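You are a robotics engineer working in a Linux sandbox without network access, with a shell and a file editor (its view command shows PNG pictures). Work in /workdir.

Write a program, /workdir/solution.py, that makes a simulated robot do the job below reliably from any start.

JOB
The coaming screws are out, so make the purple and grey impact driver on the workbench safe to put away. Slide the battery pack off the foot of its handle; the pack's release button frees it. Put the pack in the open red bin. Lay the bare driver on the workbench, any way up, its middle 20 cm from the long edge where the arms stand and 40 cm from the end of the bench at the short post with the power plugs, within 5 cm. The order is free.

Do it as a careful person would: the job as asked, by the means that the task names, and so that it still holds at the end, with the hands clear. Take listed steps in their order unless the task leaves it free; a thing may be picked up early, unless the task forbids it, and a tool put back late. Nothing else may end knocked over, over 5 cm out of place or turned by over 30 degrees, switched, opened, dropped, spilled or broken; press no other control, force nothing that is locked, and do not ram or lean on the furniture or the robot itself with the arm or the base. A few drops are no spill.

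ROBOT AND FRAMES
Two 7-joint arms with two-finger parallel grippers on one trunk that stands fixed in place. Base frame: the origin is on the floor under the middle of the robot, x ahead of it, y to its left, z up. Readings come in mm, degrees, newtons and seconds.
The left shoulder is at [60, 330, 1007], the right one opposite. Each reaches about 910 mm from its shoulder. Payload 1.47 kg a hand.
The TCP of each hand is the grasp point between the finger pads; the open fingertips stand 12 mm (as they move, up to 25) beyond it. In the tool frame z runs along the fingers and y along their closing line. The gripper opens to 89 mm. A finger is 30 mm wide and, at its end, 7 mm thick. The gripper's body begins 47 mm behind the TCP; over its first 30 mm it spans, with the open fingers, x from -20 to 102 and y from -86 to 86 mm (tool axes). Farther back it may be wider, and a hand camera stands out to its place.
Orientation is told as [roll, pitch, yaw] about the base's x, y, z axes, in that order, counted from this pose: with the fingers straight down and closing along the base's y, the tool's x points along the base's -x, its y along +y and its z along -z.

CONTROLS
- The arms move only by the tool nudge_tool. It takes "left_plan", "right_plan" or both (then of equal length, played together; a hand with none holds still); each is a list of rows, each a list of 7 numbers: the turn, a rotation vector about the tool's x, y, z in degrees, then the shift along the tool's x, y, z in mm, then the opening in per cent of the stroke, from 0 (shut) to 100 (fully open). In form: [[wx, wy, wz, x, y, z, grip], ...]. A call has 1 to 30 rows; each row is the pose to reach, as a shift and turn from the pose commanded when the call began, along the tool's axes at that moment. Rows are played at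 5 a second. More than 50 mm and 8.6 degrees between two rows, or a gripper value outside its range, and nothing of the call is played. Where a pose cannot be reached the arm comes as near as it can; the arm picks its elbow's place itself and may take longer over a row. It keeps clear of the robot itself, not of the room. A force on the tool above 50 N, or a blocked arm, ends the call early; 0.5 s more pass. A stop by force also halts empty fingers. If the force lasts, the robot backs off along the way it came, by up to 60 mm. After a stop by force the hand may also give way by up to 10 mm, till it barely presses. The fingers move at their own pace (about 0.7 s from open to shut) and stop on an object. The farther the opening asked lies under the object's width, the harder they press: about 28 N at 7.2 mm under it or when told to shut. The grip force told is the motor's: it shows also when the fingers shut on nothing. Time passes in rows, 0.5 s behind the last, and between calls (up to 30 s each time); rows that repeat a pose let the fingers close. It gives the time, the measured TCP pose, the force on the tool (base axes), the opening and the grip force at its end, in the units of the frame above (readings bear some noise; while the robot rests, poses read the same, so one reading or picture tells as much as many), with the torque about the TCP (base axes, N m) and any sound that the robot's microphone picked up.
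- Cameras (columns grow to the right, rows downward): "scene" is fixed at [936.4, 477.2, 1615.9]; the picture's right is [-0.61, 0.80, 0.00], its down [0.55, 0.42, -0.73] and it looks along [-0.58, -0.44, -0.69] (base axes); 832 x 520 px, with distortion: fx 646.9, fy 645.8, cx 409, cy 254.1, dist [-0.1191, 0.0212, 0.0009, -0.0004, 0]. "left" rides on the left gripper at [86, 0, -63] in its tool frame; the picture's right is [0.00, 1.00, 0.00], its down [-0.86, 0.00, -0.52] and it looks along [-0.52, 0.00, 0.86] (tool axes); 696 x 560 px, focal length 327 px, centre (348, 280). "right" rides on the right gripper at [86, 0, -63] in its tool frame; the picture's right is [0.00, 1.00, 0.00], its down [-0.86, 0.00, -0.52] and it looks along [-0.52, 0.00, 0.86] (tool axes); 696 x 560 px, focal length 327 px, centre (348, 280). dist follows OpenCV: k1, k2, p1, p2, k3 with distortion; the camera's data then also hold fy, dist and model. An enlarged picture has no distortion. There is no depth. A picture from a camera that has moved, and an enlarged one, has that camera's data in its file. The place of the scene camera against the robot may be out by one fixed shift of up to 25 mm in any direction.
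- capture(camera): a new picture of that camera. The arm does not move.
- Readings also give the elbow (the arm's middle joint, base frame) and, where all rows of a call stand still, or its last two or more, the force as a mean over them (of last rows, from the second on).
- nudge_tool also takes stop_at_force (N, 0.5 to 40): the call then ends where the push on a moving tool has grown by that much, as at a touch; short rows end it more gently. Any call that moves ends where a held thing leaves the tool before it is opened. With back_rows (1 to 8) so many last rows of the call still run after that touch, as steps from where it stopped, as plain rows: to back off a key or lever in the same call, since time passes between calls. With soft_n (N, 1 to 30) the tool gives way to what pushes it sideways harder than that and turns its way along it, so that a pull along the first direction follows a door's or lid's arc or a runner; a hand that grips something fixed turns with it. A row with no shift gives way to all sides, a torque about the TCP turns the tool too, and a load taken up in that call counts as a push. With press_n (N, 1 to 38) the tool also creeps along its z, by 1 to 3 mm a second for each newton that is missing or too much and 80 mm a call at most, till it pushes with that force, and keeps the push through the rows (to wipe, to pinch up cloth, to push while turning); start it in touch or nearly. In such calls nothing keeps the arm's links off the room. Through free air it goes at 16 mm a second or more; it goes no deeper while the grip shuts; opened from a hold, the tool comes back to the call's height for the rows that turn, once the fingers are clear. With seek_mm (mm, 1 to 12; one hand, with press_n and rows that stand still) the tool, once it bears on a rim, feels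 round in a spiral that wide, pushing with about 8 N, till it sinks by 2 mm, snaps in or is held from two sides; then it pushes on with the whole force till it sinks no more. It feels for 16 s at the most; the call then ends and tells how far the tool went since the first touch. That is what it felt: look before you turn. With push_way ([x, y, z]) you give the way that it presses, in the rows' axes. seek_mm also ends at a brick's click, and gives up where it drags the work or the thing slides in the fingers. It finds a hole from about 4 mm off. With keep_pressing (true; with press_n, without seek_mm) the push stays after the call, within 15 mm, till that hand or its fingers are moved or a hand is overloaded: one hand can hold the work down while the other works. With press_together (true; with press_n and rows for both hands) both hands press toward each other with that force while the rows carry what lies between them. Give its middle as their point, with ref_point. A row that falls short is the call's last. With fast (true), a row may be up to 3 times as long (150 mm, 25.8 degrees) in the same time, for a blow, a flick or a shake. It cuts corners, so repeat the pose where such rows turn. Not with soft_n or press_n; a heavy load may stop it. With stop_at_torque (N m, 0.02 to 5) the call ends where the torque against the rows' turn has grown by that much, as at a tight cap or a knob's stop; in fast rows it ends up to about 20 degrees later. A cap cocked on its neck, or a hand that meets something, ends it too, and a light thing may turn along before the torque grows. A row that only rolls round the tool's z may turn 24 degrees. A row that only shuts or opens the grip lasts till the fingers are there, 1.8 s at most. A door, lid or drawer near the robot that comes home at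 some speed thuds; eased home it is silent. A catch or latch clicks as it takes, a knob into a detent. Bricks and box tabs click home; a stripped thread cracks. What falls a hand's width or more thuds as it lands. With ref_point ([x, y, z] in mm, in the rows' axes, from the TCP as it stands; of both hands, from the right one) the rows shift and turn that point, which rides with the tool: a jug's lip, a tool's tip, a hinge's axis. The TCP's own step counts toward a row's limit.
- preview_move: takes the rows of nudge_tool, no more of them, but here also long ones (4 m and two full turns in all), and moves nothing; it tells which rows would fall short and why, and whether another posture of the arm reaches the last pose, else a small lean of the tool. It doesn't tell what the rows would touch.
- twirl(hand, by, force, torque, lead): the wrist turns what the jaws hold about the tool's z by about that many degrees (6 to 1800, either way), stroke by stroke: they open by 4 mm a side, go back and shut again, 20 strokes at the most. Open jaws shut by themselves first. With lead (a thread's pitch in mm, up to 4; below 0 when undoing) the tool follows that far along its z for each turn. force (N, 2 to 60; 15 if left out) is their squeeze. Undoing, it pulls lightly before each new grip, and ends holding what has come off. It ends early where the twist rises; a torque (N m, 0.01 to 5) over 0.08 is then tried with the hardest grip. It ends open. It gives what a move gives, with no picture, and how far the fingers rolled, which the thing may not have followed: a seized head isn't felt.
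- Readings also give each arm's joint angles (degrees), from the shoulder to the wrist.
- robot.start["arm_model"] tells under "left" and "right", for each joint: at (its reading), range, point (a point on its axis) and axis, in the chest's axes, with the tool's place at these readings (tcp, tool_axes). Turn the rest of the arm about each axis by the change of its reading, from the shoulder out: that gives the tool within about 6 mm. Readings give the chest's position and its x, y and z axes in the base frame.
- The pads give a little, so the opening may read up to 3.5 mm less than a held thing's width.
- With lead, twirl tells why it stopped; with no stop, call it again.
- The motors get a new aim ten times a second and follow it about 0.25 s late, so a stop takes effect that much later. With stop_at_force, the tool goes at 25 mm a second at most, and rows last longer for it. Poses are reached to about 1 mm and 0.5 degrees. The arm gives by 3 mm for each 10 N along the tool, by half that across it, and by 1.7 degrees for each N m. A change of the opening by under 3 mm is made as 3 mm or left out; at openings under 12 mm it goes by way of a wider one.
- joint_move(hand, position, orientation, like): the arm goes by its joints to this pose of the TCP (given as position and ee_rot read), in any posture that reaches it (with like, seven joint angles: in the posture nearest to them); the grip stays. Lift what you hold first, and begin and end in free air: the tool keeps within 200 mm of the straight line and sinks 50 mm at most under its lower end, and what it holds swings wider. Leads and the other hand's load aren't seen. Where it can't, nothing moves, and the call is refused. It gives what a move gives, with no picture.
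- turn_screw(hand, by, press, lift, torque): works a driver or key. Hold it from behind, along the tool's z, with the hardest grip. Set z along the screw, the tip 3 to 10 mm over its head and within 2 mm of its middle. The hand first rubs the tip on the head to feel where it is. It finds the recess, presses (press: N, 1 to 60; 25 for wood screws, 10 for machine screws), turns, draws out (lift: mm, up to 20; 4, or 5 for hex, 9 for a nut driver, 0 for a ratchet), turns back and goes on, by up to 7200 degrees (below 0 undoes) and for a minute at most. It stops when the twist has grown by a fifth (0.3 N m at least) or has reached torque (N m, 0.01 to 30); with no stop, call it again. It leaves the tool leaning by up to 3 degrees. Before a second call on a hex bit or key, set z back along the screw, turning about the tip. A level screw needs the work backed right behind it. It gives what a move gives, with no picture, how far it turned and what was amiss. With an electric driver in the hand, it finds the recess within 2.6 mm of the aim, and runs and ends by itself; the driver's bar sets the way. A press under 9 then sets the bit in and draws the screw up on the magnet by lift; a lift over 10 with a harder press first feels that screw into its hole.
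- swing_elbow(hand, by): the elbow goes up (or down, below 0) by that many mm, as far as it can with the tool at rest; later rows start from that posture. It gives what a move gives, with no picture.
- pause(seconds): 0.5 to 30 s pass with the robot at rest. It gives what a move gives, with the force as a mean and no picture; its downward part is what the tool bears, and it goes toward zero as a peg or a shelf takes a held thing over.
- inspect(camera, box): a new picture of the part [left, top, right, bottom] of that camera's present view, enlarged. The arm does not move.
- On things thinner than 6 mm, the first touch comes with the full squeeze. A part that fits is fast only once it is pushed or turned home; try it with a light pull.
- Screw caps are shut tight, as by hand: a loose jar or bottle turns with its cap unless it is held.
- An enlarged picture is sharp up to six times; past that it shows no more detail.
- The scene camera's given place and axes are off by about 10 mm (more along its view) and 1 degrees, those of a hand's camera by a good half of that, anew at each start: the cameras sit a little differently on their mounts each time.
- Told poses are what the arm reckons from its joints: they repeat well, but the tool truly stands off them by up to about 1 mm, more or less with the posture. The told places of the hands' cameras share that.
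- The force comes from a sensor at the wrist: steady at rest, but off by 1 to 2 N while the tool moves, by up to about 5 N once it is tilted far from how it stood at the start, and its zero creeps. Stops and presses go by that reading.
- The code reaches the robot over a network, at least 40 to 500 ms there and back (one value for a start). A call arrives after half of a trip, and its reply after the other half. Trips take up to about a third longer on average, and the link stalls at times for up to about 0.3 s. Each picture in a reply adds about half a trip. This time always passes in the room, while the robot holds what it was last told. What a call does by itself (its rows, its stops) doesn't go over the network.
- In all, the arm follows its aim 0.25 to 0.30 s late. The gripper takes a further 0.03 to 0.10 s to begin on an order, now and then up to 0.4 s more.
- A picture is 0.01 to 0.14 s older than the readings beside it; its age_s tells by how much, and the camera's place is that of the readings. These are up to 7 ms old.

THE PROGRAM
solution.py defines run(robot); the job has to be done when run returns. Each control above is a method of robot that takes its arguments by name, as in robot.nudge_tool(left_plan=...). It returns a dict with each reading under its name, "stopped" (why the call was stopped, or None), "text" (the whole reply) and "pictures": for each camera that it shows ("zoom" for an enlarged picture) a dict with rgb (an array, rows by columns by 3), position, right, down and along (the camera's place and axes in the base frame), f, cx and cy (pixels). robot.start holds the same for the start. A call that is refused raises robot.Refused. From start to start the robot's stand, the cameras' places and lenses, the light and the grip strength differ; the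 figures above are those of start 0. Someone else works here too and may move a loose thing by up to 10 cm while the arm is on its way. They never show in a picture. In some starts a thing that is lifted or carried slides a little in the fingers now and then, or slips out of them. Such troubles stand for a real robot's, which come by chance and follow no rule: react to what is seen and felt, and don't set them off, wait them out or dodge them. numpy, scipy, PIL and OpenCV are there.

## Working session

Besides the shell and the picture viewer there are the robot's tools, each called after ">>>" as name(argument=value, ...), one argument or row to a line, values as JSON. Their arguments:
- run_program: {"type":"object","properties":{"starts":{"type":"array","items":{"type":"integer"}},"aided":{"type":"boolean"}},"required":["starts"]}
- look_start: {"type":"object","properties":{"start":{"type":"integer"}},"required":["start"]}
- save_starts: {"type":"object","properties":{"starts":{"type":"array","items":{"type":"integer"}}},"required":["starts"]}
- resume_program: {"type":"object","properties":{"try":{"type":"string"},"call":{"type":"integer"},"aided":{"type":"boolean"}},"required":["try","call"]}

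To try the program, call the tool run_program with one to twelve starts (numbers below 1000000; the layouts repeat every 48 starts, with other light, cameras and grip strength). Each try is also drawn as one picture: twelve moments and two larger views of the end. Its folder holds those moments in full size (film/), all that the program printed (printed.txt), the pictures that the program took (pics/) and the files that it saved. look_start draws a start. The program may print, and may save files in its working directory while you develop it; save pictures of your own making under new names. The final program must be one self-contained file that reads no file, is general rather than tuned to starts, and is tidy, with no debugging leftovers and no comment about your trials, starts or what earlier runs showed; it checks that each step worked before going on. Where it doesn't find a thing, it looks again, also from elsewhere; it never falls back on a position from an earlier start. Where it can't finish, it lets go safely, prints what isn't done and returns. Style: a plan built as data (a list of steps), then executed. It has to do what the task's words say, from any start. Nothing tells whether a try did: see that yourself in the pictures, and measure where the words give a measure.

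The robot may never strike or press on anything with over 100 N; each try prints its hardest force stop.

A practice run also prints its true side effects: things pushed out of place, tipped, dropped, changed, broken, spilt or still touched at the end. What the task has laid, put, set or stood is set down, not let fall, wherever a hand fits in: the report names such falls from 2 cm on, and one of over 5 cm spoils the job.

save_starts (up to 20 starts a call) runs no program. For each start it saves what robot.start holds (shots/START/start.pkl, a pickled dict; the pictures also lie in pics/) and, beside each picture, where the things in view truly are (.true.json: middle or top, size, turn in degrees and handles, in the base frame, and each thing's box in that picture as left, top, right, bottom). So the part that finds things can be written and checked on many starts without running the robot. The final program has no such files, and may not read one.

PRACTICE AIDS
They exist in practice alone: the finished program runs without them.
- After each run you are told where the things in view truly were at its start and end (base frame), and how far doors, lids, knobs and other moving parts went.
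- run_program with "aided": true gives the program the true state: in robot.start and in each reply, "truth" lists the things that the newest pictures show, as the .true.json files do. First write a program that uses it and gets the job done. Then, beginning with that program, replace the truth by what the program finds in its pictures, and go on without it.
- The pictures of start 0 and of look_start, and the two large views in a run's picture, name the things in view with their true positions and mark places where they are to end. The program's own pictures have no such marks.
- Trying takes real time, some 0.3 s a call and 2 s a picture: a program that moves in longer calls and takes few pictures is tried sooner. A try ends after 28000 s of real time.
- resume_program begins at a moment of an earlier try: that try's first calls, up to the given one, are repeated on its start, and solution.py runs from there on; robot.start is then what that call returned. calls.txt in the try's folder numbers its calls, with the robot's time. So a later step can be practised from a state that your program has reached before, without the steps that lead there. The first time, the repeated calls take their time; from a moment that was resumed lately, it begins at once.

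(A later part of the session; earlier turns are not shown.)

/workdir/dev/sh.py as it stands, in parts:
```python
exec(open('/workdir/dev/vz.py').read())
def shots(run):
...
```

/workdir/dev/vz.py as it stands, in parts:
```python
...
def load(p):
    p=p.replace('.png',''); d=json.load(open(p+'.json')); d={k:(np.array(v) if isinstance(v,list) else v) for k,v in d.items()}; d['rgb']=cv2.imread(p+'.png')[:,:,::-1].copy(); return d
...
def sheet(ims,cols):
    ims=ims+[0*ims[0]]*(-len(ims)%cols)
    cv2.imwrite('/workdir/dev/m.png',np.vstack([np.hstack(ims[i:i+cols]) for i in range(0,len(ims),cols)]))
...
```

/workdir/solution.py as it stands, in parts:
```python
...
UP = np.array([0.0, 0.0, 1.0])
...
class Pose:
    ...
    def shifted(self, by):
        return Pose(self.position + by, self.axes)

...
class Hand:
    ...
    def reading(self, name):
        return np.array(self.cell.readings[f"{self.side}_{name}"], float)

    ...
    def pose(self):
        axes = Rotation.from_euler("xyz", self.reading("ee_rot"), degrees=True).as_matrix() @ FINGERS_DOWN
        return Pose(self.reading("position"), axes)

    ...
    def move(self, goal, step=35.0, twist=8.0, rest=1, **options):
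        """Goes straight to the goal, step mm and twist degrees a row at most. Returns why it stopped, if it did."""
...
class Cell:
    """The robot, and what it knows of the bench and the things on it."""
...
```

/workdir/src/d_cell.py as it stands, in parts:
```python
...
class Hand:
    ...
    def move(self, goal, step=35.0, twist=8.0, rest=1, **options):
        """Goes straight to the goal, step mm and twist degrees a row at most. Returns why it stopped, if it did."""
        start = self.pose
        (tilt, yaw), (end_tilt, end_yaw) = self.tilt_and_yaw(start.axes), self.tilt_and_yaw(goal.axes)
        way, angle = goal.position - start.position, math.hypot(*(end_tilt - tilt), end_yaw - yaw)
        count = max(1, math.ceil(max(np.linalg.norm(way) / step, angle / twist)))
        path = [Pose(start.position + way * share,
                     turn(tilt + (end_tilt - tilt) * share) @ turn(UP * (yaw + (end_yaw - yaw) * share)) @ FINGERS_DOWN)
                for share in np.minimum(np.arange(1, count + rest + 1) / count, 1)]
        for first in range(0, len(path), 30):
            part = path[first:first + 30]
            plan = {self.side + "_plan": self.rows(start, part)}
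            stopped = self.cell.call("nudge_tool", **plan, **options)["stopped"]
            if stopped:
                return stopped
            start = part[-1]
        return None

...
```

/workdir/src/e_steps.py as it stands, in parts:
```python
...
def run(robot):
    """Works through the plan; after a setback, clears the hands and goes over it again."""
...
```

>>> run_program(
  starts=[27,28,29,30,31,32,33,34,35,36],
  aided=false,
)

```text
start 27: the program ran to its end; ended at 368 s after 175 calls; force stops 0; side effects: none; picture: runs/037_start27/film.png
truly, at the start (base frame, mm): impact driver middle [596.0, -33.0, 832.0], turned 44.0 degrees; battery pack middle [670.0, -103.0, 838.0], turned 44.0 degrees; parts bin middle [520.0, 250.0, 862.0], turned -180.0 degrees; staging bench top top [596.0, -20.0, 800.0], turned 90.0 degrees; impact driver chuck middle [596.0, 50.0, 829.0], turned to -0.0 degrees (shut 0.0, open 360.0); impact driver direction switch middle [575.0, -15.0, 835.0], slid to -4.0 (shut -4.0, open 4.0); impact driver trigger middle [600.0, -11.0, 832.0], slid to -0.0 (shut 0.0, open 8.0)
truly, at the end (base frame, mm): impact driver middle [579.0, -297.0, 831.0], turned -121.0 degrees; battery pack middle [520.0, 253.0, 842.0], turned 0.0 degrees; parts bin middle [520.0, 250.0, 862.0], turned -180.0 degrees; staging bench top top [596.0, -20.0, 800.0], turned 90.0 degrees; impact driver trigger middle [580.0, -319.0, 831.0], slid to -0.0 (shut 0.0, open 8.0); impact driver direction switch middle [603.0, -308.0, 834.0], slid to -3.9 (shut -4.0, open 4.0); impact driver chuck middle [600.0, -377.0, 828.0], turned to -0.0 degrees (shut 0.0, open 360.0); wooden wedge middle [720.0, 340.0, 809.0], turned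 -180.0 degrees; wooden wedge middle [720.0, 386.0, 809.0], turned -180.0 degrees; wooden wedge middle [720.0, 432.0, 809.0], turned -180.0 degrees; battery charger middle [710.0, -535.0, 824.0], turned 90.0 degrees; old bronze screw middle [694.0, 530.0, 809.0], turned 102.0 degrees; screw tray middle [710.0, 540.0, 816.0], turned -180.0 degrees; forward toe rail middle [838.0, -352.0, 819.0], turned 90.0 degrees; aft toe rail middle [838.0, 293.0, 819.0], turned 90.0 degrees; battery charger plug middle [695.0, -698.0, 875.0], turned -180.0 degrees
truly, parts that move: impact driver chuck turns from 0 (shut) to 360 (open) degrees: -0 at the start, -0 to -0 on the way, -0 at the end; impact driver direction switch slides from -4 (shut) to 4 (open) mm: -4 at the start, -4 to -3.9 on the way, -3.9 at the end; impact driver trigger slides from 0 (shut) to 8 (open) mm: -0 at the start, -0 to -0 on the way, -0 at the end; impact driver pack release button slides from 0 (shut) to 4 (open) mm: -0 at the start, -0 to 4 on the way, -0 at the end
Setback in the step 'put the pack in the red bin': the left hand was stopped: stopped in row 5 (left hand): the held thing left the tool; the commanded pose is now the measured one.
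Setback in the step 'put the pack in the red bin': the left hand was stopped: stopped in row 10 (left hand): the held thing left the tool; the commanded pose is now the measured one.
Setback in the step 'put the pack in the red bin': the left hand was stopped: stopped in row 9 (left hand): the held thing left the tool; the commanded pose is now the measured one.
Done: the pack is in the bin and the bare driver lies at its place.

start 28: the program ran to its end; ended at 274 s after 124 calls; force stops 1, the hardest at 50 N; side effects: none; picture: runs/037_start28/film.png
truly, at the start (base frame, mm): impact driver middle [646.0, 17.0, 832.0], turned 44.0 degrees; battery pack middle [720.0, -53.0, 838.0], turned 44.0 degrees; parts bin middle [570.0, 300.0, 862.0], turned -180.0 degrees; staging bench top top [646.0, 30.0, 800.0], turned 90.0 degrees
truly, at the end (base frame, mm): impact driver middle [633.0, -249.0, 831.0], turned -126.0 degrees; battery pack middle [571.0, 300.0, 842.0], turned -180.0 degrees; parts bin middle [570.0, 300.0, 862.0], turned -180.0 degrees; staging bench top top [646.0, 30.0, 800.0], turned 90.0 degrees; impact driver chuck middle [647.0, -331.0, 828.0], turned to -0.0 degrees (shut 0.0, open 360.0); impact driver trigger middle [633.0, -271.0, 831.0], slid to -0.0 (shut 0.0, open 8.0); impact driver direction switch middle [657.0, -263.0, 834.0], slid to -3.9 (shut -4.0, open 4.0); wooden wedge middle [770.0, 390.0, 809.0], turned -180.0 degrees; wooden wedge middle [770.0, 436.0, 809.0], turned -180.0 degrees; battery charger middle [760.0, -485.0, 824.0], turned 90.0 degrees; wooden wedge middle [770.0, 482.0, 809.0], turned -180.0 degrees; battery charger plug middle [745.0, -648.0, 875.0], turned -180.0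 degrees; old bronze screw middle [744.0, 580.0, 809.0], turned 102.0 degrees; screw tray middle [760.0, 590.0, 816.0], turned -180.0 degrees
truly, parts that move: impact driver direction switch slides from -4 (shut) to 4 (open) mm: -4 at the start, -4 to -3.9 on the way, -3.9 at the end; impact driver trigger slides from 0 (shut) to 8 (open) mm: -0 at the start, -0 to -0 on the way, -0 at the end; impact driver pack release button slides from 0 (shut) to 4 (open) mm: -0 at the start, -0 to 4 on the way, -0 at the end; impact driver chuck turns from 0 (shut) to 360 (open) degrees: -0 at the start, -0 to -0 on the way, -0 at the end
Done: the pack is in the bin and the bare driver lies at its place.

start 29: the program ran to its end; ended at 285 s after 123 calls; force stops 0; side effects: none; picture: runs/037_start29/film.png
truly, at the start (base frame, mm): impact driver middle [596.0, 17.0, 832.0], turned 44.0 degrees; battery pack middle [670.0, -53.0, 838.0], turned 44.0 degrees; parts bin middle [520.0, 300.0, 862.0], turned -180.0 degrees; staging bench top top [596.0, 30.0, 800.0], turned 90.0 degrees; impact driver direction switch middle [575.0, 35.0, 835.0], slid to -4.0 (shut -4.0, open 4.0); impact driver chuck middle [596.0, 100.0, 829.0], turned to -0.0 degrees (shut 0.0, open 360.0); impact driver trigger middle [600.0, 39.0, 832.0], slid to -0.0 (shut 0.0, open 8.0)
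truly, at the end (base frame, mm): impact driver middle [586.0, -259.0, 831.0], turned -117.0 degrees; battery pack middle [517.0, 301.0, 842.0], turned 0.0 degrees; parts bin middle [520.0, 300.0, 862.0], turned -180.0 degrees; staging bench top top [596.0, 30.0, 800.0], turned 90.0 degrees; impact driver chuck middle [613.0, -337.0, 828.0], turned to -0.0 degrees (shut 0.0, open 360.0); impact driver trigger middle [589.0, -280.0, 831.0], slid to -0.0 (shut 0.0, open 8.0); impact driver direction switch middle [611.0, -268.0, 834.0], slid to -3.9 (shut -4.0, open 4.0); wooden wedge middle [720.0, 390.0, 809.0], turned -180.0 degrees; wooden wedge middle [720.0, 436.0, 809.0], turned -180.0 degrees; battery charger middle [710.0, -485.0, 824.0], turned 90.0 degrees; wooden wedge middle [720.0, 482.0, 809.0], turned -180.0 degrees; battery charger plug middle [695.0, -648.0, 875.0], turned -180.0 degrees; old bronze screw middle [694.0, 580.0, 809.0], turned 102.0 degrees; screw tray middle [710.0, 590.0, 816.0], turned -180.0 degrees; forward toe rail middle [838.0, -302.0, 819.0], turned 90.0 degrees; battery charger cord middle [709.0, -607.0, 811.0]
truly, parts that move: impact driver direction switch slides from -4 (shut) to 4 (open) mm: -4 at the start, -4 to -3.9 on the way, -3.9 at the end; impact driver chuck turns from 0 (shut) to 360 (open) degrees: -0 at the start, -0 to -0 on the way, -0 at the end; impact driver trigger slides from 0 (shut) to 8 (open) mm: -0 at the start, -0 to -0 on the way, -0 at the end; impact driver pack release button slides from 0 (shut) to 4 (open) mm: -0 at the start, -0 to 4 on the way, -0 at the end
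Done: the pack is in the bin and the bare driver lies at its place.

start 30: the program ran to its end; ended at 268 s after 123 calls; force stops 0; side effects: none; picture: runs/037_start30/film.png
truly, at the start (base frame, mm): impact driver middle [596.0, 67.0, 832.0], turned 44.0 degrees; battery pack middle [670.0, -3.0, 838.0], turned 44.0 degrees; parts bin middle [520.0, 350.0, 862.0], turned 180.0 degrees; staging bench top top [596.0, 80.0, 800.0], turned 90.0 degrees; impact driver direction switch middle [575.0, 84.0, 835.0], slid to -4.0 (shut -4.0, open 4.0); impact driver trigger middle [600.0, 89.0, 832.0], slid to -0.0 (shut 0.0, open 8.0); impact driver chuck middle [596.0, 150.0, 829.0], turned to -0.0 degrees (shut 0.0, open 360.0)
truly, at the end (base frame, mm): impact driver middle [578.0, -198.0, 831.0], turned -121.0 degrees; battery pack middle [519.0, 350.0, 842.0], turned 1.0 degrees; parts bin middle [520.0, 350.0, 862.0], turned -180.0 degrees; staging bench top top [596.0, 80.0, 800.0], turned 90.0 degrees; impact driver chuck middle [600.0, -278.0, 828.0], turned to -0.0 degrees (shut 0.0, open 360.0); impact driver trigger middle [580.0, -220.0, 831.0], slid to -0.0 (shut 0.0, open 8.0); impact driver direction switch middle [603.0, -209.0, 834.0], slid to -3.9 (shut -4.0, open 4.0); battery charger middle [710.0, -435.0, 824.0], turned 90.0 degrees; wooden wedge middle [720.0, 440.0, 809.0], turned -180.0 degrees; battery charger plug middle [695.0, -598.0, 875.0], turned -180.0 degrees; wooden wedge middle [720.0, 486.0, 809.0], turned -180.0 degrees; wooden wedge middle [720.0, 532.0, 809.0], turned -180.0 degrees; battery charger cord middle [708.0, -557.0, 811.0]; aft toe rail middle [838.0, 393.0, 819.0], turned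 90.0 degrees; forward toe rail middle [838.0, -252.0, 819.0], turned 90.0 degrees; green extension plug middle [757.0, -652.0, 875.0], turned 90.0 degrees
truly, parts that move: impact driver direction switch slides from -4 (shut) to 4 (open) mm: -4 at the start, -4 to -3.9 on the way, -3.9 at the end; impact driver trigger slides from 0 (shut) to 8 (open) mm: -0 at the start, -0 to -0 on the way, -0 at the end; impact driver chuck turns from 0 (shut) to 360 (open) degrees: -0 at the start, -0 to -0 on the way, -0 at the end; impact driver pack release button slides from 0 (shut) to 4 (open) mm: -0 at the start, -0 to 4 on the way, -0 at the end
Done: the pack is in the bin and the bare driver lies at its place.

start 31: the program ran to its end; ended at 267 s after 124 calls; force stops 0; side effects: none; picture: runs/037_start31/film.png
truly, at the start (base frame, mm): impact driver middle [546.0, 17.0, 832.0], turned 44.0 degrees; battery pack middle [620.0, -53.0, 838.0], turned 44.0 degrees; parts bin middle [470.0, 300.0, 862.0], turned -180.0 degrees; staging bench top top [546.0, 30.0, 800.0], turned 90.0 degrees; impact driver direction switch middle [525.0, 35.0, 835.0], slid to -4.0 (shut -4.0, open 4.0); impact driver trigger middle [550.0, 39.0, 832.0], slid to -0.0 (shut 0.0, open 8.0); impact driver chuck middle [546.0, 100.0, 829.0], turned to -0.0 degrees (shut 0.0, open 360.0); impact driver pack release button middle [659.0, -11.0, 838.0], slid to -0.0 (shut 0.0, open 4.0)
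truly, at the end (base frame, mm): impact driver middle [529.0, -243.0, 831.0], turned -120.0 degrees; battery pack middle [470.0, 302.0, 842.0], turned 0.0 degrees; parts bin middle [470.0, 300.0, 862.0], turned -180.0 degrees; staging bench top top [546.0, 30.0, 800.0], turned 90.0 degrees; impact driver chuck middle [552.0, -323.0, 828.0], turned to -0.0 degrees (shut 0.0, open 360.0); impact driver trigger middle [531.0, -265.0, 831.0], slid to -0.0 (shut 0.0, open 8.0); impact driver direction switch middle [554.0, -254.0, 834.0], slid to -3.9 (shut -4.0, open 4.0); wooden wedge middle [670.0, 390.0, 809.0], turned -180.0 degrees; wooden wedge middle [670.0, 436.0, 809.0], turned -180.0 degrees; battery charger middle [660.0, -485.0, 824.0], turned 90.0 degrees; wooden wedge middle [670.0, 482.0, 809.0], turned -180.0 degrees; battery charger plug middle [645.0, -648.0, 875.0], turned -180.0 degrees; aft toe rail middle [788.0, 343.0, 819.0], turned 90.0 degrees; forward toe rail middle [788.0, -302.0, 819.0], turned 90.0 degrees; old bronze screw middle [644.0, 580.0, 809.0], turned 102.0 degrees; screw tray middle [660.0, 590.0, 816.0], turned -180.0 degrees
truly, parts that move: impact driver direction switch slides from -4 (shut) to 4 (open) mm: -4 at the start, -4 to -3.9 on the way, -3.9 at the end; impact driver trigger slides from 0 (shut) to 8 (open) mm: -0 at the start, -0 to -0 on the way, -0 at the end; impact driver chuck turns from 0 (shut) to 360 (open) degrees: -0 at the start, -0 to -0 on the way, -0 at the end; impact driver pack release button slides from 0 (shut) to 4 (open) mm: -0 at the start, -0 to 4 on the way, -0 at the end
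Done: the pack is in the bin and the bare driver lies at its place.

start 32: the program ran to its end; ended at 389 s after 195 calls; force stops 0; side effects: none; picture: runs/037_start32/film.png
truly, at the start (base frame, mm): impact driver middle [596.0, -33.0, 832.0], turned 44.0 degrees; battery pack middle [670.0, -103.0, 838.0], turned 44.0 degrees; parts bin middle [520.0, 250.0, 862.0], turned -180.0 degrees; staging bench top top [596.0, -20.0, 800.0], turned 90.0 degrees
truly, at the end (base frame, mm): impact driver middle [580.0, -301.0, 831.0], turned -123.0 degrees; battery pack middle [521.0, 251.0, 842.0], turned 0.0 degrees; parts bin middle [520.0, 250.0, 862.0], turned -180.0 degrees; staging bench top top [596.0, -20.0, 800.0], turned 90.0 degrees; impact driver trigger middle [581.0, -323.0, 831.0], slid to -0.0 (shut 0.0, open 8.0); impact driver direction switch middle [605.0, -313.0, 834.0], slid to -3.9 (shut -4.0, open 4.0); impact driver chuck middle [600.0, -382.0, 828.0], turned to -0.0 degrees (shut 0.0, open 360.0); wooden wedge middle [720.0, 340.0, 809.0], turned -180.0 degrees; wooden wedge middle [720.0, 386.0, 809.0], turned -180.0 degrees; wooden wedge middle [720.0, 432.0, 809.0], turned -180.0 degrees; battery charger middle [710.0, -535.0, 824.0], turned 90.0 degrees; old bronze screw middle [694.0, 530.0, 809.0], turned 102.0 degrees; screw tray middle [710.0, 540.0, 816.0], turned -180.0 degrees; forward toe rail middle [838.0, -352.0, 819.0], turned 90.0 degrees; aft toe rail middle [838.0, 293.0, 819.0], turned 90.0 degrees; battery charger plug middle [695.0, -698.0, 875.0], turned -180.0 degrees
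truly, parts that move: impact driver direction switch slides from -4 (shut) to 4 (open) mm: -4 at the start, -4 to -3.9 on the way, -3.9 at the end; impact driver trigger slides from 0 (shut) to 8 (open) mm: -0 at the start, -0 to -0 on the way, -0 at the end; impact driver pack release button slides from 0 (shut) to 4 (open) mm: -0 at the start, -0 to 4 on the way, -0 at the end; impact driver chuck turns from 0 (shut) to 360 (open) degrees: -0 at the start, -0 to -0 on the way, -0 at the end
Setback in the step 'put the pack in the red bin': the fingers did not close on the pack.
Setback in the step 'put the pack in the red bin': the left hand was stopped: stopped in row 7 (left hand): the held thing left the tool; the commanded pose is now the measured one.
Setback in the step 'put the pack in the red bin': the left hand was stopped: stopped in row 7 (left hand): the held thing left the tool; the commanded pose is now the measured one.
Setback in the step 'put the pack in the red bin': the left hand was stopped: stopped in row 5 (left hand): the held thing left the tool; the commanded pose is now the measured one.
Done: the pack is in the bin and the bare driver lies at its place.

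start 33: the program ran to its end; ended at 294 s after 131 calls; force stops 0; side effects: none; picture: runs/037_start33/film.png
truly, at the start (base frame, mm): impact driver middle [646.0, 17.0, 832.0], turned 44.0 degrees; battery pack middle [720.0, -53.0, 838.0], turned 44.0 degrees; parts bin middle [570.0, 300.0, 862.0], turned -180.0 degrees; staging bench top top [646.0, 30.0, 800.0], turned 90.0 degrees; impact driver direction switch middle [625.0, 35.0, 835.0], slid to -4.0 (shut -4.0, open 4.0); impact driver chuck middle [646.0, 100.0, 829.0], turned to -0.0 degrees (shut 0.0, open 360.0)
truly, at the end (base frame, mm): impact driver middle [633.0, -252.0, 831.0], turned -121.0 degrees; battery pack middle [571.0, 304.0, 842.0], turned 0.0 degrees; parts bin middle [570.0, 300.0, 862.0], turned -180.0 degrees; staging bench top top [646.0, 30.0, 800.0], turned 90.0 degrees; impact driver chuck middle [655.0, -333.0, 828.0], turned to -0.0 degrees (shut 0.0, open 360.0); impact driver trigger middle [635.0, -275.0, 831.0], slid to -0.0 (shut 0.0, open 8.0); impact driver direction switch middle [658.0, -264.0, 834.0], slid to -3.9 (shut -4.0, open 4.0); wooden wedge middle [770.0, 390.0, 809.0], turned -180.0 degrees; wooden wedge middle [770.0, 436.0, 809.0], turned -180.0 degrees; battery charger middle [760.0, -485.0, 824.0], turned 90.0 degrees; wooden wedge middle [770.0, 482.0, 809.0], turned -180.0 degrees; old bronze screw middle [744.0, 580.0, 809.0], turned 102.0 degrees; old bronze screw middle [763.0, 580.0, 809.0], turned 92.0 degrees; screw tray middle [760.0, 590.0, 816.0], turned -180.0 degrees
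truly, parts that move: impact driver direction switch slides from -4 (shut) to 4 (open) mm: -4 at the start, -4 to -3.9 on the way, -3.9 at the end; impact driver chuck turns from 0 (shut) to 360 (open) degrees: -0 at the start, -0 to -0 on the way, -0 at the end; impact driver trigger slides from 0 (shut) to 8 (open) mm: -0 at the start, -0 to -0 on the way, -0 at the end; impact driver pack release button slides from 0 (shut) to 4 (open) mm: -0 at the start, -0 to 4 on the way, -0 at the end
Done: the pack is in the bin and the bare driver lies at its place.

start 34: the program ran to its end; ended at 299 s after 121 calls; force stops 0; side effects: none; picture: runs/037_start34/film.png
truly, at the start (base frame, mm): impact driver middle [596.0, 17.0, 832.0], turned 44.0 degrees; battery pack middle [670.0, -53.0, 838.0], turned 44.0 degrees; parts bin middle [520.0, 300.0, 862.0], turned -180.0 degrees; staging bench top top [596.0, 30.0, 800.0], turned 90.0 degrees; impact driver direction switch middle [575.0, 35.0, 835.0], slid to -4.0 (shut -4.0, open 4.0); impact driver chuck middle [596.0, 100.0, 829.0], turned to -0.0 degrees (shut 0.0, open 360.0)
truly, at the end (base frame, mm): impact driver middle [582.0, -249.0, 831.0], turned -121.0 degrees; battery pack middle [520.0, 304.0, 842.0], turned 1.0 degrees; parts bin middle [520.0, 300.0, 862.0], turned -180.0 degrees; staging bench top top [596.0, 30.0, 800.0], turned 90.0 degrees; impact driver chuck middle [603.0, -329.0, 828.0], turned to -0.0 degrees (shut 0.0, open 360.0); impact driver trigger middle [583.0, -271.0, 831.0], slid to -0.0 (shut 0.0, open 8.0); impact driver direction switch middle [606.0, -260.0, 834.0], slid to -3.9 (shut -4.0, open 4.0); wooden wedge middle [720.0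, 390.0, 809.0], turned -180.0 degrees; wooden wedge middle [720.0, 436.0, 809.0], turned -180.0 degrees; battery charger middle [710.0, -485.0, 824.0], turned 90.0 degrees; wooden wedge middle [720.0, 482.0, 809.0], turned -180.0 degrees; battery charger plug middle [695.0, -648.0, 875.0], turned -180.0 degrees; old bronze screw middle [694.0, 580.0, 809.0], turned 102.0 degrees; screw tray middle [710.0, 590.0, 816.0], turned -180.0 degrees; aft toe rail middle [838.0, 343.0, 819.0], turned 90.0 degrees; forward toe rail middle [838.0, -302.0, 819.0], turned 90.0 degrees
truly, parts that move: impact driver direction switch slides from -4 (shut) to 4 (open) mm: -4 at the start, -4 to -3.9 on the way, -3.9 at the end; impact driver chuck turns from 0 (shut) to 360 (open) degrees: -0 at the start, -0 to -0 on the way, -0 at the end; impact driver trigger slides from 0 (shut) to 8 (open) mm: -0 at the start, -0 to -0 on the way, -0 at the end; impact driver pack release button slides from 0 (shut) to 4 (open) mm: -0 at the start, -0 to 4 on the way, -0 at the end
Done: the pack is in the bin and the bare driver lies at its place.

start 35: the program ran to its end; ended at 301 s after 140 calls; force stops 0; side effects: none; picture: runs/037_start35/film.png
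truly, at the start (base frame, mm): impact driver middle [546.0, 17.0, 832.0], turned 44.0 degrees; battery pack middle [620.0, -53.0, 838.0], turned 44.0 degrees; parts bin middle [470.0, 300.0, 862.0], turned 180.0 degrees; staging bench top top [546.0, 30.0, 800.0], turned 90.0 degrees; impact driver direction switch middle [525.0, 34.0, 835.0], slid to -4.0 (shut -4.0, open 4.0); impact driver trigger middle [550.0, 39.0, 832.0], slid to -0.0 (shut 0.0, open 8.0); impact driver chuck middle [546.0, 100.0, 829.0], turned to -0.0 degrees (shut 0.0, open 360.0)
truly, at the end (base frame, mm): impact driver middle [530.0, -246.0, 831.0], turned -120.0 degrees; battery pack middle [470.0, 299.0, 842.0], turned -179.0 degrees; parts bin middle [470.0, 300.0, 862.0], turned 180.0 degrees; staging bench top top [546.0, 30.0, 800.0], turned 90.0 degrees; impact driver chuck middle [552.0, -326.0, 828.0], turned to -0.0 degrees (shut 0.0, open 360.0); impact driver trigger middle [532.0, -268.0, 831.0], slid to -0.0 (shut 0.0, open 8.0); impact driver direction switch middle [555.0, -257.0, 834.0], slid to -3.9 (shut -4.0, open 4.0); wooden wedge middle [670.0, 390.0, 809.0], turned -180.0 degrees; wooden wedge middle [670.0, 436.0, 809.0], turned -180.0 degrees; battery charger middle [660.0, -485.0, 824.0], turned 90.0 degrees; wooden wedge middle [670.0, 482.0, 809.0], turned -180.0 degrees; battery charger plug middle [645.0, -648.0, 875.0], turned -180.0 degrees; aft toe rail middle [788.0, 343.0, 819.0], turned 90.0 degrees; forward toe rail middle [788.0, -302.0, 819.0], turned 90.0 degrees; old bronze screw middle [644.0, 580.0, 809.0], turned 102.0 degrees; screw tray middle [660.0, 590.0, 816.0], turned -180.0 degrees
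truly, parts that move: impact driver direction switch slides from -4 (shut) to 4 (open) mm: -4 at the start, -4 to -3.9 on the way, -3.9 at the end; impact driver trigger slides from 0 (shut) to 8 (open) mm: -0 at the start, -0 to -0 on the way, -0 at the end; impact driver chuck turns from 0 (shut) to 360 (open) degrees: -0 at the start, -0 to -0 on the way, -0 at the end; impact driver pack release button slides from 0 (shut) to 4 (open) mm: -0 at the start, -0 to 4 on the way, -0 at the end
Setback in the step 'put the pack in the red bin': the fingers did not close on the pack.
Done: the pack is in the bin and the bare driver lies at its place.

start 36: the program ran to its end; ended at 330 s after 149 calls; force stops 0; side effects: none; picture: runs/037_start36/film.png
truly, at the start (base frame, mm): impact driver middle [596.0, -33.0, 832.0], turned 44.0 degrees; battery pack middle [670.0, -103.0, 838.0], turned 44.0 degrees; parts bin middle [520.0, 250.0, 862.0], turned -180.0 degrees; staging bench top top [596.0, -20.0, 800.0], turned 90.0 degrees; impact driver direction switch middle [575.0, -15.0, 835.0], slid to -4.0 (shut -4.0, open 4.0); impact driver chuck middle [596.0, 50.0, 829.0], turned to -0.0 degrees (shut 0.0, open 360.0); impact driver trigger middle [600.0, -11.0, 832.0], slid to -0.0 (shut 0.0, open 8.0)
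truly, at the end (base frame, mm): impact driver middle [578.0, -296.0, 831.0], turned -123.0 degrees; battery pack middle [522.0, 254.0, 842.0], turned 0.0 degrees; parts bin middle [520.0, 250.0, 862.0], turned -180.0 degrees; staging bench top top [596.0, -20.0, 800.0], turned 90.0 degrees; impact driver trigger middle [579.0, -319.0, 831.0], slid to -0.0 (shut 0.0, open 8.0); impact driver direction switch middle [602.0, -309.0, 834.0], slid to -3.9 (shut -4.0, open 4.0); impact driver chuck middle [596.0, -378.0, 828.0], turned to -0.0 degrees (shut 0.0, open 360.0); wooden wedge middle [720.0, 340.0, 809.0], turned -180.0 degrees; wooden wedge middle [720.0, 386.0, 809.0], turned -180.0 degrees; wooden wedge middle [720.0, 432.0, 809.0], turned -180.0 degrees; battery charger middle [710.0, -535.0, 824.0], turned 90.0 degrees; old bronze screw middle [694.0, 530.0, 809.0], turned 102.0 degrees; screw tray middle [710.0, 540.0, 816.0], turned -180.0 degrees; forward toe rail middle [838.0, -352.0, 819.0], turned 90.0 degrees; aft toe rail middle [838.0, 293.0, 819.0], turned 90.0 degrees; battery charger plug middle [695.0, -698.0, 875.0], turned -180.0 degrees
truly, parts that move: impact driver direction switch slides from -4 (shut) to 4 (open) mm: -4 at the start, -4 to -3.9 on the way, -3.9 at the end; impact driver chuck turns from 0 (shut) to 360 (open) degrees: -0 at the start, -0 to -0 on the way, -0 at the end; impact driver trigger slides from 0 (shut) to 8 (open) mm: -0 at the start, -0 to -0 on the way, -0 at the end; impact driver pack release button slides from 0 (shut) to 4 (open) mm: -0 at the start, -0 to 4 on the way, -0 at the end
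Setback in the step 'put the pack in the red bin': the left hand was stopped: stopped in row 9 (left hand): the held thing left the tool; the commanded pose is now the measured one.
Done: the pack is in the bin and the bare driver lies at its place.
```

```bash
cd /workdir && for r in runs/02[567]* runs/034* runs/037*; do echo "$r: $(grep -h Setback $r/printed.txt | sed -e "s/.*': //" -e 's/the left hand was stopped: stopped in//' -e 's/(left hand): //' -e 's/; the commanded.*//' | tr '\n' '|')"; done; ls runs/037_start32 runs/037_start32/pics | head -90
```

```text
runs/025_start0: 
runs/025_start2: 
runs/025_start4: 
runs/025_start7:  row 10 the held thing left the tool|
runs/026_start10:  row 7 the held thing left the tool|
runs/026_start12: 
runs/026_start13: 
runs/026_start6: 
runs/026_start8: 
runs/026_start9: 
runs/027_start14:  row 10 the held thing left the tool|
runs/027_start15: 
runs/027_start16: 
runs/027_start17: 
runs/027_start18: 
runs/027_start19:  row 6 the held thing left the tool|
runs/027_start20:  row 8 the held thing left the tool|
runs/027_start21: 
runs/034_start22: 
runs/034_start23: 
runs/034_start24: the pack has moved.|
runs/034_start25: the driver has moved.|
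runs/034_start26: 
runs/037_start27:  row 5 the held thing left the tool| row 10 the held thing left the tool| row 9 the held thing left the tool|
runs/037_start28: 
runs/037_start29: 
runs/037_start30: 
runs/037_start31: 
runs/037_start32: the fingers did not close on the pack.| row 7 the held thing left the tool| row 7 the held thing left the tool| row 5 the held thing left the tool|
runs/037_start33: 
runs/037_start34: 
runs/037_start35: the fingers did not close on the pack.|
runs/037_start36:  row 9 the held thing left the tool|
runs/037_start32:
calls.txt
film
film.png
pics
printed.txt
solution.py

runs/037_start32/pics:
000_left.json
000_left.png
000_right.json
000_right.png
000_scene.json
000_scene.png
001_left.json
001_left.png
002_right.json
002_right.png
006_right.json
006_right.png
010_right.json
010_right.png
022_left.json
022_left.png
023_right.json
023_right.png
027_right.json
027_right.png
028_right.json
028_right.png
031_right.json
031_right.png
044_left.json
044_left.png
049_right.json
049_right.png
057_right.json
057_right.png
082_right.json
082_right.png
085_right.json
085_right.png
087_right.json
087_right.png
088_right.json
088_right.png
090_right.json
090_right.png
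101_right.json
101_right.png
102_right.json
102_right.png
103_right.json
103_right.png
104_right.json
104_right.png
106_right.json
106_right.png
107_right.json
107_right.png
109_left.json
109_left.png
110_left.json
110_left.png
115_left.json
115_left.png
116_left.json
116_left.png
119_left.json
119_left.png
130_left.json
130_left.png
131_left.json
131_left.png
133_left.json
133_left.png
136_left.json
136_left.png
137_left.json
137_left.png
139_left.json
139_left.png
147_left.json
147_left.png
148_left.json
148_left.png
151_left.json
151_left.png
153_left.json
```

View /workdir/runs/037_start32/film.png

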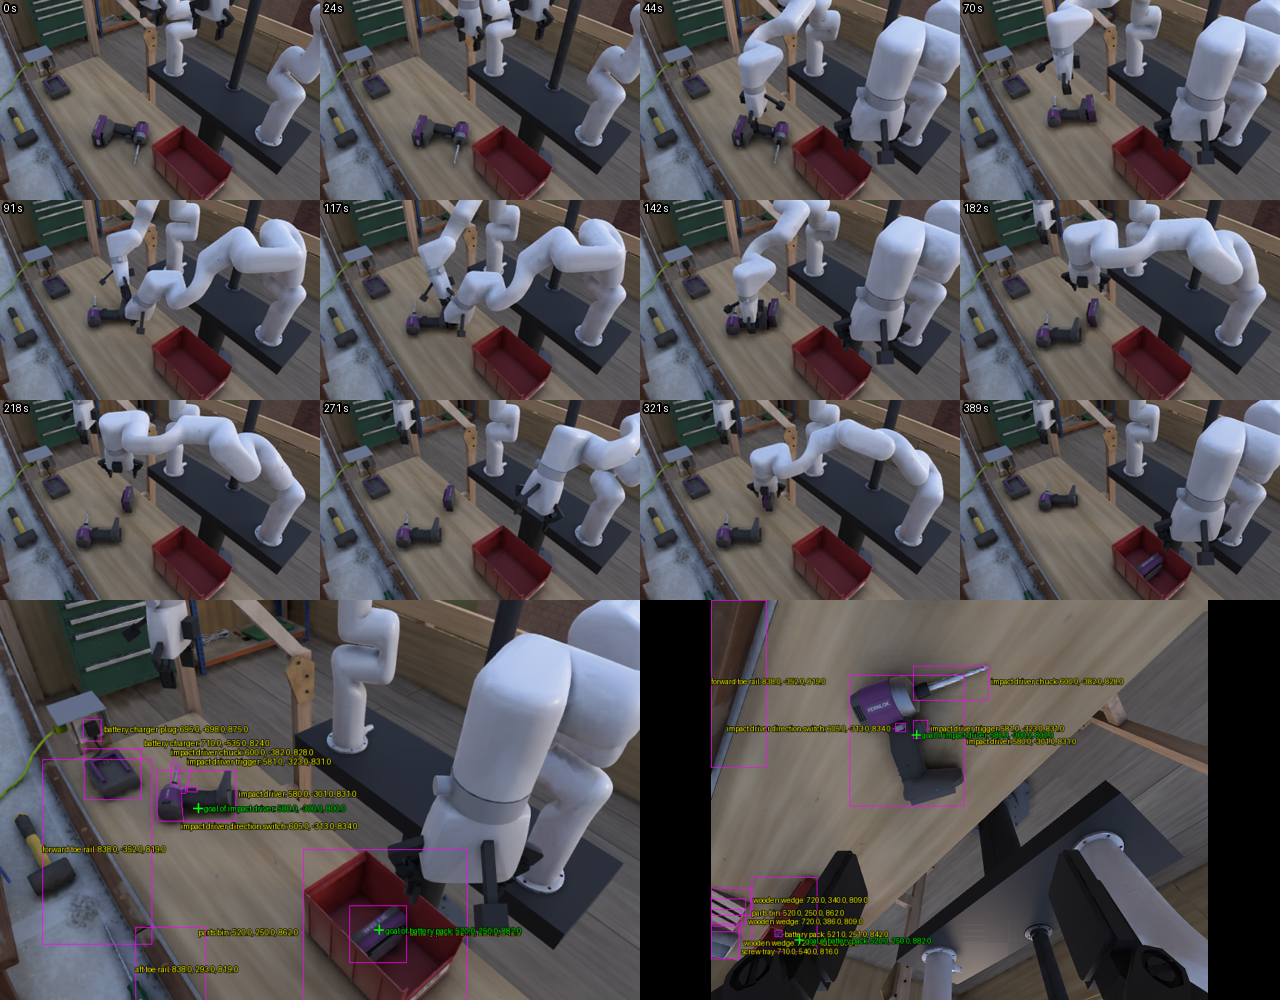

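```bash
cd /workdir && sed -n 112,200p runs/037_start32/calls.txt | tr '\n' ';' | sed 's/nudge_tool/n/g; s/ s / /g'; echo; sed -n 95,125p runs/037_start35/calls.txt | tr '\n' ';' | sed 's/nudge_tool/n/g; s/ s / /g'; echo; ls runs/037_start32/pics | grep left.png | tr '\n' ' '; echo; ls runs/037_start35/pics | grep left.png | tr '\n' ' '
```

```text
112 227.5 n;113 229.6 n;114 231.4 n;115 233.0 pause;116 238.4 n;117 240.6 n;118 240.6 capture;119 242.9 capture;120 247.2 n;121 247.2 capture;122 250.2 n;123 250.2 capture;124 253.6 n;125 253.7 capture;126 257.8 n;127 259.4 n;128 261.2 n;129 262.8 pause;130 263.8 n;131 269.2 n;132 271.4 n;133 271.4 capture;134 273.5 capture;135 278.0 n;136 278.0 capture;137 282.1 n;138 282.2 capture;139 286.0 n;140 286.1 capture;141 290.2 n;142 291.8 n;143 293.3 n;144 294.9 pause;145 295.8 n;146 301.2 n;147 302.1 swing_elbow;148 303.0 swing_elbow;149 305.2 n;150 305.2 capture;151 306.9 capture;152 311.4 n;153 311.4 capture;154 313.4 capture;155 316.8 n;156 316.9 capture;157 321.1 n;158 322.7 n;159 325.9 n;160 330.0 n;161 331.1 swing_elbow;162 331.1 capture;163 334.5 n;164 340.6 n;165 341.9 n;166 343.5 n;167 346.1 n;168 347.4 swing_elbow;169 348.8 n;170 348.8 capture;171 350.6 capture;172 351.5 swing_elbow;173 354.3 n;174 354.3 capture;175 355.9 capture;176 359.1 n;177 359.1 capture;178 363.4 n;179 365.0 n;180 366.4 n;181 369.6 n;182 370.5 n;183 372.5 n;184 374.8 n;185 376.2 n;186 377.7 n;187 378.6 swing_elbow;188 379.6 n;189 380.5 swing_elbow;190 380.5 capture;191 383.6 pause;192 384.5 swing_elbow;193 386.3 n;194 387.2 swing_elbow;195 389.4 n;
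95 205.7 swing_elbow;96 208.0 n;97 208.1 capture;98 209.8 capture;99 214.1 n;100 214.2 capture;101 219.4 n;102 220.7 swing_elbow;103 220.8 capture;104 229.8 n;105 229.9 capture;106 234.3 n;107 234.4 capture;108 238.6 n;109 240.3 n;110 243.3 n;111 246.1 n;112 247.4 swing_elbow;113 247.5 capture;114 250.3 n;115 256.1 n;116 258.6 n;117 260.0 n;118 262.7 n;119 264.1 n;120 264.2 capture;121 266.1 capture;122 269.1 n;123 269.1 capture;124 270.8 capture;125 274.0 n;
000_left.png 001_left.png 022_left.png 044_left.png 109_left.png 110_left.png 115_left.png 116_left.png 119_left.png 130_left.png 131_left.png 133_left.png 136_left.png 137_left.png 139_left.png 147_left.png 148_left.png 151_left.png 153_left.png 155_left.png 164_left.png 166_left.png 168_left.png 170_left.png 173_left.png 184_left.png 185_left.png 187_left.png 188_left.png 190_left.png 197_left.png 206_left.png 207_left.png 
000_left.png 001_left.png 016_left.png 037_left.png 102_left.png 103_left.png 107_left.png 108_left.png 110_left.png 123_left.png 124_left.png 126_left.png 130_left.png 132_left.png 135_left.png 142_left.png 150_left.png 151_left.png 
```

```bash
cd /workdir && cat > dev/t41.py <<'EOF'
exec(open('/workdir/dev/vz.py').read())
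import sys
def mont(run,ids,cols=4):
    ims=[]
    for i in ids:
        im=cv2.imread(f'/workdir/runs/{run}/pics/{i:03d}_left.png'); j=json.load(open(f'/workdir/runs/{run}/pics/{i:03d}_left.json'))
        im=cv2.resize(np.uint8(255*(im/255.)**.7),None,fx=.55,fy=.55,interpolation=cv2.INTER_AREA)
        cv2.putText(im,f"{run[-2:]} #{i} {np.round(j['position']).astype(int)}",(4,14),0,.45,(0,255,255),1); ims.append(im)
    return ims
sheet(mont('037_start32',[116,119,133,137,139,151,155,173])+mont('037_start35',[108,110,126,135]),4)
EOF
python dev/t41.py
```

```text
(no output)
```

View /workdir/dev/m.png

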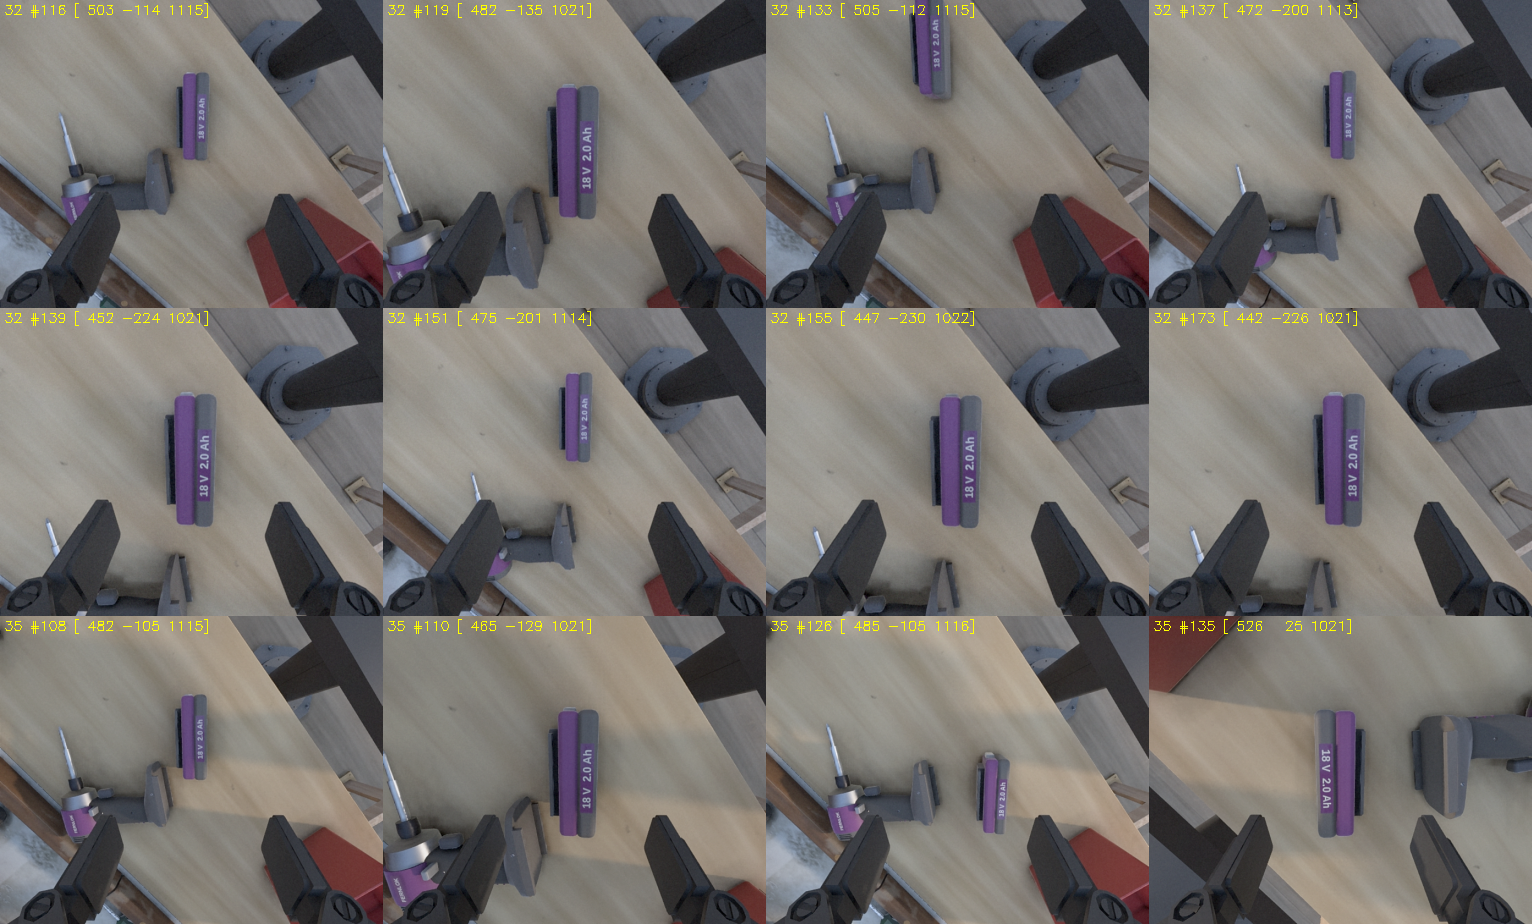

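```bash
cd /workdir && for r in 025_start7 026_start10 027_start14 027_start19 027_start20; do echo == $r; grep -B3 -A1 "left the tool" runs/$r/log.txt | cut -c1-150; grep -A30 "left the tool" runs/$r/log.txt | grep -m1 "search.*pack"; done; grep -h "weight" runs/02[567]*/log.txt runs/034*/log.txt | tr '\n' ';'
```

```text
== 025_start7
    follow #26 the pack 0.57 (array([ 484., -114.,  838.]), -132) err u 1.0 v -2.1 yaw -0.0 tilt 86
200 nudge l [ 485. -113.  864.] yaw 48 F [-0.2 -0.2  0.3] g 88.9 q [  36   34    6   89   18   59 -101] elb [ 225  205 1221] 
202 nudge l [ 485. -113.  865.] yaw 48 F [-0.2 -0.2  2.8] g 43.8 q [  36   34    6   89   18   59 -101] elb [ 224  205 1222] 
205 nudge l [ 486. -112.  996.] yaw 48 F [ 0.   0.1 -0.2] g 0.0 q [ 34  28   7  76  16  77 -95] elb [ 209  220 1240] stopped in row 10 (left hand): th
210 nudge l [ 540.  360. 1120.] yaw 230 F [-0.4 -0.1 -0.1] g 88.9 q [ 17   2 -21  90   0  88  46] elb [ 121  331 1298] 
    search #29 the pack 0.00  
== 026_start10
    follow #27 the pack 0.64 (array([ 487., -103.,  838.]), -135) err u 1.5 v 2.4 yaw 0.3 tilt 86
203 nudge l [ 486. -103.  865.] yaw 45 F [-0.4  0.4  0. ] g 88.8 q [ 13  38  34  89  -1  59 -93] elb [ 263  252 1210] 
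205 nudge l [ 486. -103.  866.] yaw 45 F [0.  0.9 0.2] g 44.4 q [ 13  38  34  89  -1  59 -93] elb [ 263  252 1210] 
207 nudge l [ 486. -103.  965.] yaw 45 F [ 0.   0.5 -0.3] g 0.0 q [ 13  33  36  80   1  72 -91] elb [ 243  257 1230] stopped in row 7 (left hand): the
208 nudge l [ 487. -103.  996.] yaw 45 F [-0.2  0.8  0.3] g 0.0 q [ 13  32  36  76   1  77 -90] elb [ 240  256 1232] 
    search #30 the pack 0.67 (array([ 474., -109.,  838.]), -136) err u 2.2 v 2.3 yaw 0.2 tilt 86
== 027_start14
177 nudge l [485. -98. 865.] yaw 49 F [-0.2  0.   0.1] g 44.4 q [  48   33  -12   91   29   62 -107] elb [ 202  187 1226] 
180 nudge l [ 486.  -98. 1025.] yaw 49 F [ 0.3 -0.3 -3.4] g 44.0 q [ 48  27 -14  74  25  83 -99] elb [ 188  206 1246] 
  * weight [ 0.3 -0.3 -3.4] 44.0
183 nudge l [ 505.  126. 1025.] yaw 123 F [ 0.1  0.  -0.2] g 0.0 q [ 48  -4 -24 114   2  63 -34] elb [  94  325 1303] stopped in row 10 (left hand): t
186 nudge l [ 540.  360. 1120.] yaw 230 F [ 0.  -0.1  0.2] g 88.8 q [ 29   2 -33  90   1  88  46] elb [ 120  330 1299] 
    search #29 the pack 0.63 (array([494., 124., 838.]), 110) err u 0.2 v 1.9 yaw -179.5 tilt 86
== 027_start19
190 nudge l [ 490. -100.  866.] yaw 48 F [ 0.6 -0.3 -0.6] g 44.8 q [  48   34  -12   89   29   63 -109] elb [ 205  185 1222] 
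193 nudge l [ 489. -100. 1025.] yaw 48 F [ 0.4  0.1 -4.2] g 43.9 q [  48   28  -14   72   26   84 -101] elb [ 193  204 1241] 
  * weight [ 0.4  0.1 -4.2] 43.9
195 nudge l [ 498.   24. 1025.] yaw 89 F [ 0.4  0.1 -0.3] g 0.0 q [ 51   9 -22  98  14  72 -66] elb [ 135  268 1288] stopped in row 6 (left hand): the
199 nudge l [ 540.  361. 1121.] yaw 230 F [ 0.7  0.1 -0.2] g 88.7 q [ 32   2 -37  90   1  89  46] elb [ 121  329 1298] 
    search #29 the pack 0.31 (array([686., -93., 839.]), 175) err u 40.5 v 152.5 yaw -78.3 tilt 0
== 027_start20
186 nudge l [490. -98. 865.] yaw 49 F [ 0.  -0.1  0.1] g 44.9 q [  45   33   -8   90   27   61 -106] elb [ 208  191 1225] 
189 nudge l [ 491.  -98. 1025.] yaw 49 F [-0.6 -0.1 -3.7] g 44.9 q [ 43  27  -7  73  22  82 -98] elb [ 197  212 1244] 
  * weight [-0.6 -0.1 -3.7] 44.9
191 nudge l [ 505.  101. 1025.] yaw 107 F [-0.1 -0.2 -0.1] g 0.0 q [ 42   0 -17 108   8  67 -52] elb [ 109  307 1300] stopped in row 8 (left hand): th
195 nudge l [ 540.  360. 1120.] yaw 230 F [-0.2 -0.2  0.1] g 88.9 q [ 24   2 -28  90   1  88  46] elb [ 120  331 1299] 
    search #29 the pack 0.62 (array([502.,  83., 838.]), -94) err u 0.2 v 0.5 yaw 0.3 tilt 86
  * weight [ 0.2 -0.3 -3.4] 44.0;  * weight [ 0.  -0.4 -3.8] 44.0;  * weight [ 0.3 -0.5 -3.3] 44.4;  * weight [-0.4 -0.4 -3.3] 75.9;  * weight [ 0.3  0.7 -3.3] 44.0;  * weight [-0.3 -0.9 -3.7] 44.0;  * weight [-0.4  0.1 -4.1] 44.5;  * weight [-0.2  0.1 -3.6] 43.9;  * weight [-0.2 -0.6 -3.5] 44.0;  * weight [-0.2  0.4 -3.6] 44.0;  * weight [ 0.3 -0.3 -3.4] 44.0;  * weight [-0.2 -0.1 -3.6] 44.0;  * weight [ 0.1 -0.6 -3. ] 43.5;  * weight [ 0.1  0.  -2.9] 44.5;  * weight [ 0.5 -0.4 -3.6] 44.8;  * weight [-0.5 -0.5 -4. ] 44.0;  * weight [ 0.4  0.1 -4.2] 43.9;  * weight [ 0.1  0.  -3.9] 76.0;  * weight [-0.6 -0.1 -3.7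] 44.9;  * weight [-0.4 -0.3 -3.7] 44.4;  * weight [ 0.5 -0.2 -4.2] 44.4;  * weight [-0.5  0.  -3.8] 44.0;  * weight [-0.2  0.7 -3.9] 44.1;  * weight [-0.5  0.1 -3.4] 76.0;  * weight [ 0.3  0.1 -3.7] 44.0;  * weight [ 0.6 -0.6 -3.4] 44.3;
```

```bash
cd /workdir && cat > dev/x3.py <<'EOF'

np.set_printoptions(precision=1, suppress=True, linewidth=200)
def run(robot):
    cell = Cell(robot); left = cell.left; left.opening = 0
    def show(tag, stopped=None):
        T = {t['name']: t for t in cell.readings.get('truth') or []}
        print(tag, left.pose.position, left.force, left.reading('torque'), left.gap, left.reading('grip_force'), (stopped or '')[:70], [(T[k]['centre'], T[k]['yaw'], T[k]['tilt']) for k in ('battery pack',) if k in T])
    show('start')
    base = left.pose
    for i in range(1, 12):
        show(i, left.move(base.shifted(UP * 12 * i), step=15))
EOF
cat src/[a-e]_*.py dev/x3.py > solution.py; sed -n 100,113p runs/037_start32/calls.txt | tr '\n' ';'
```

```text
100 198.9 s nudge_tool;101 204.3 s nudge_tool;102 206.5 s nudge_tool;103 206.6 s capture;104 208.1 s capture;105 212.5 s nudge_tool;106 212.6 s capture;107 218.0 s nudge_tool;108 218.1 s capture;109 219.9 s capture;110 223.3 s nudge_tool;111 223.4 s capture;112 227.5 s nudge_tool;113 229.6 s nudge_tool;
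```

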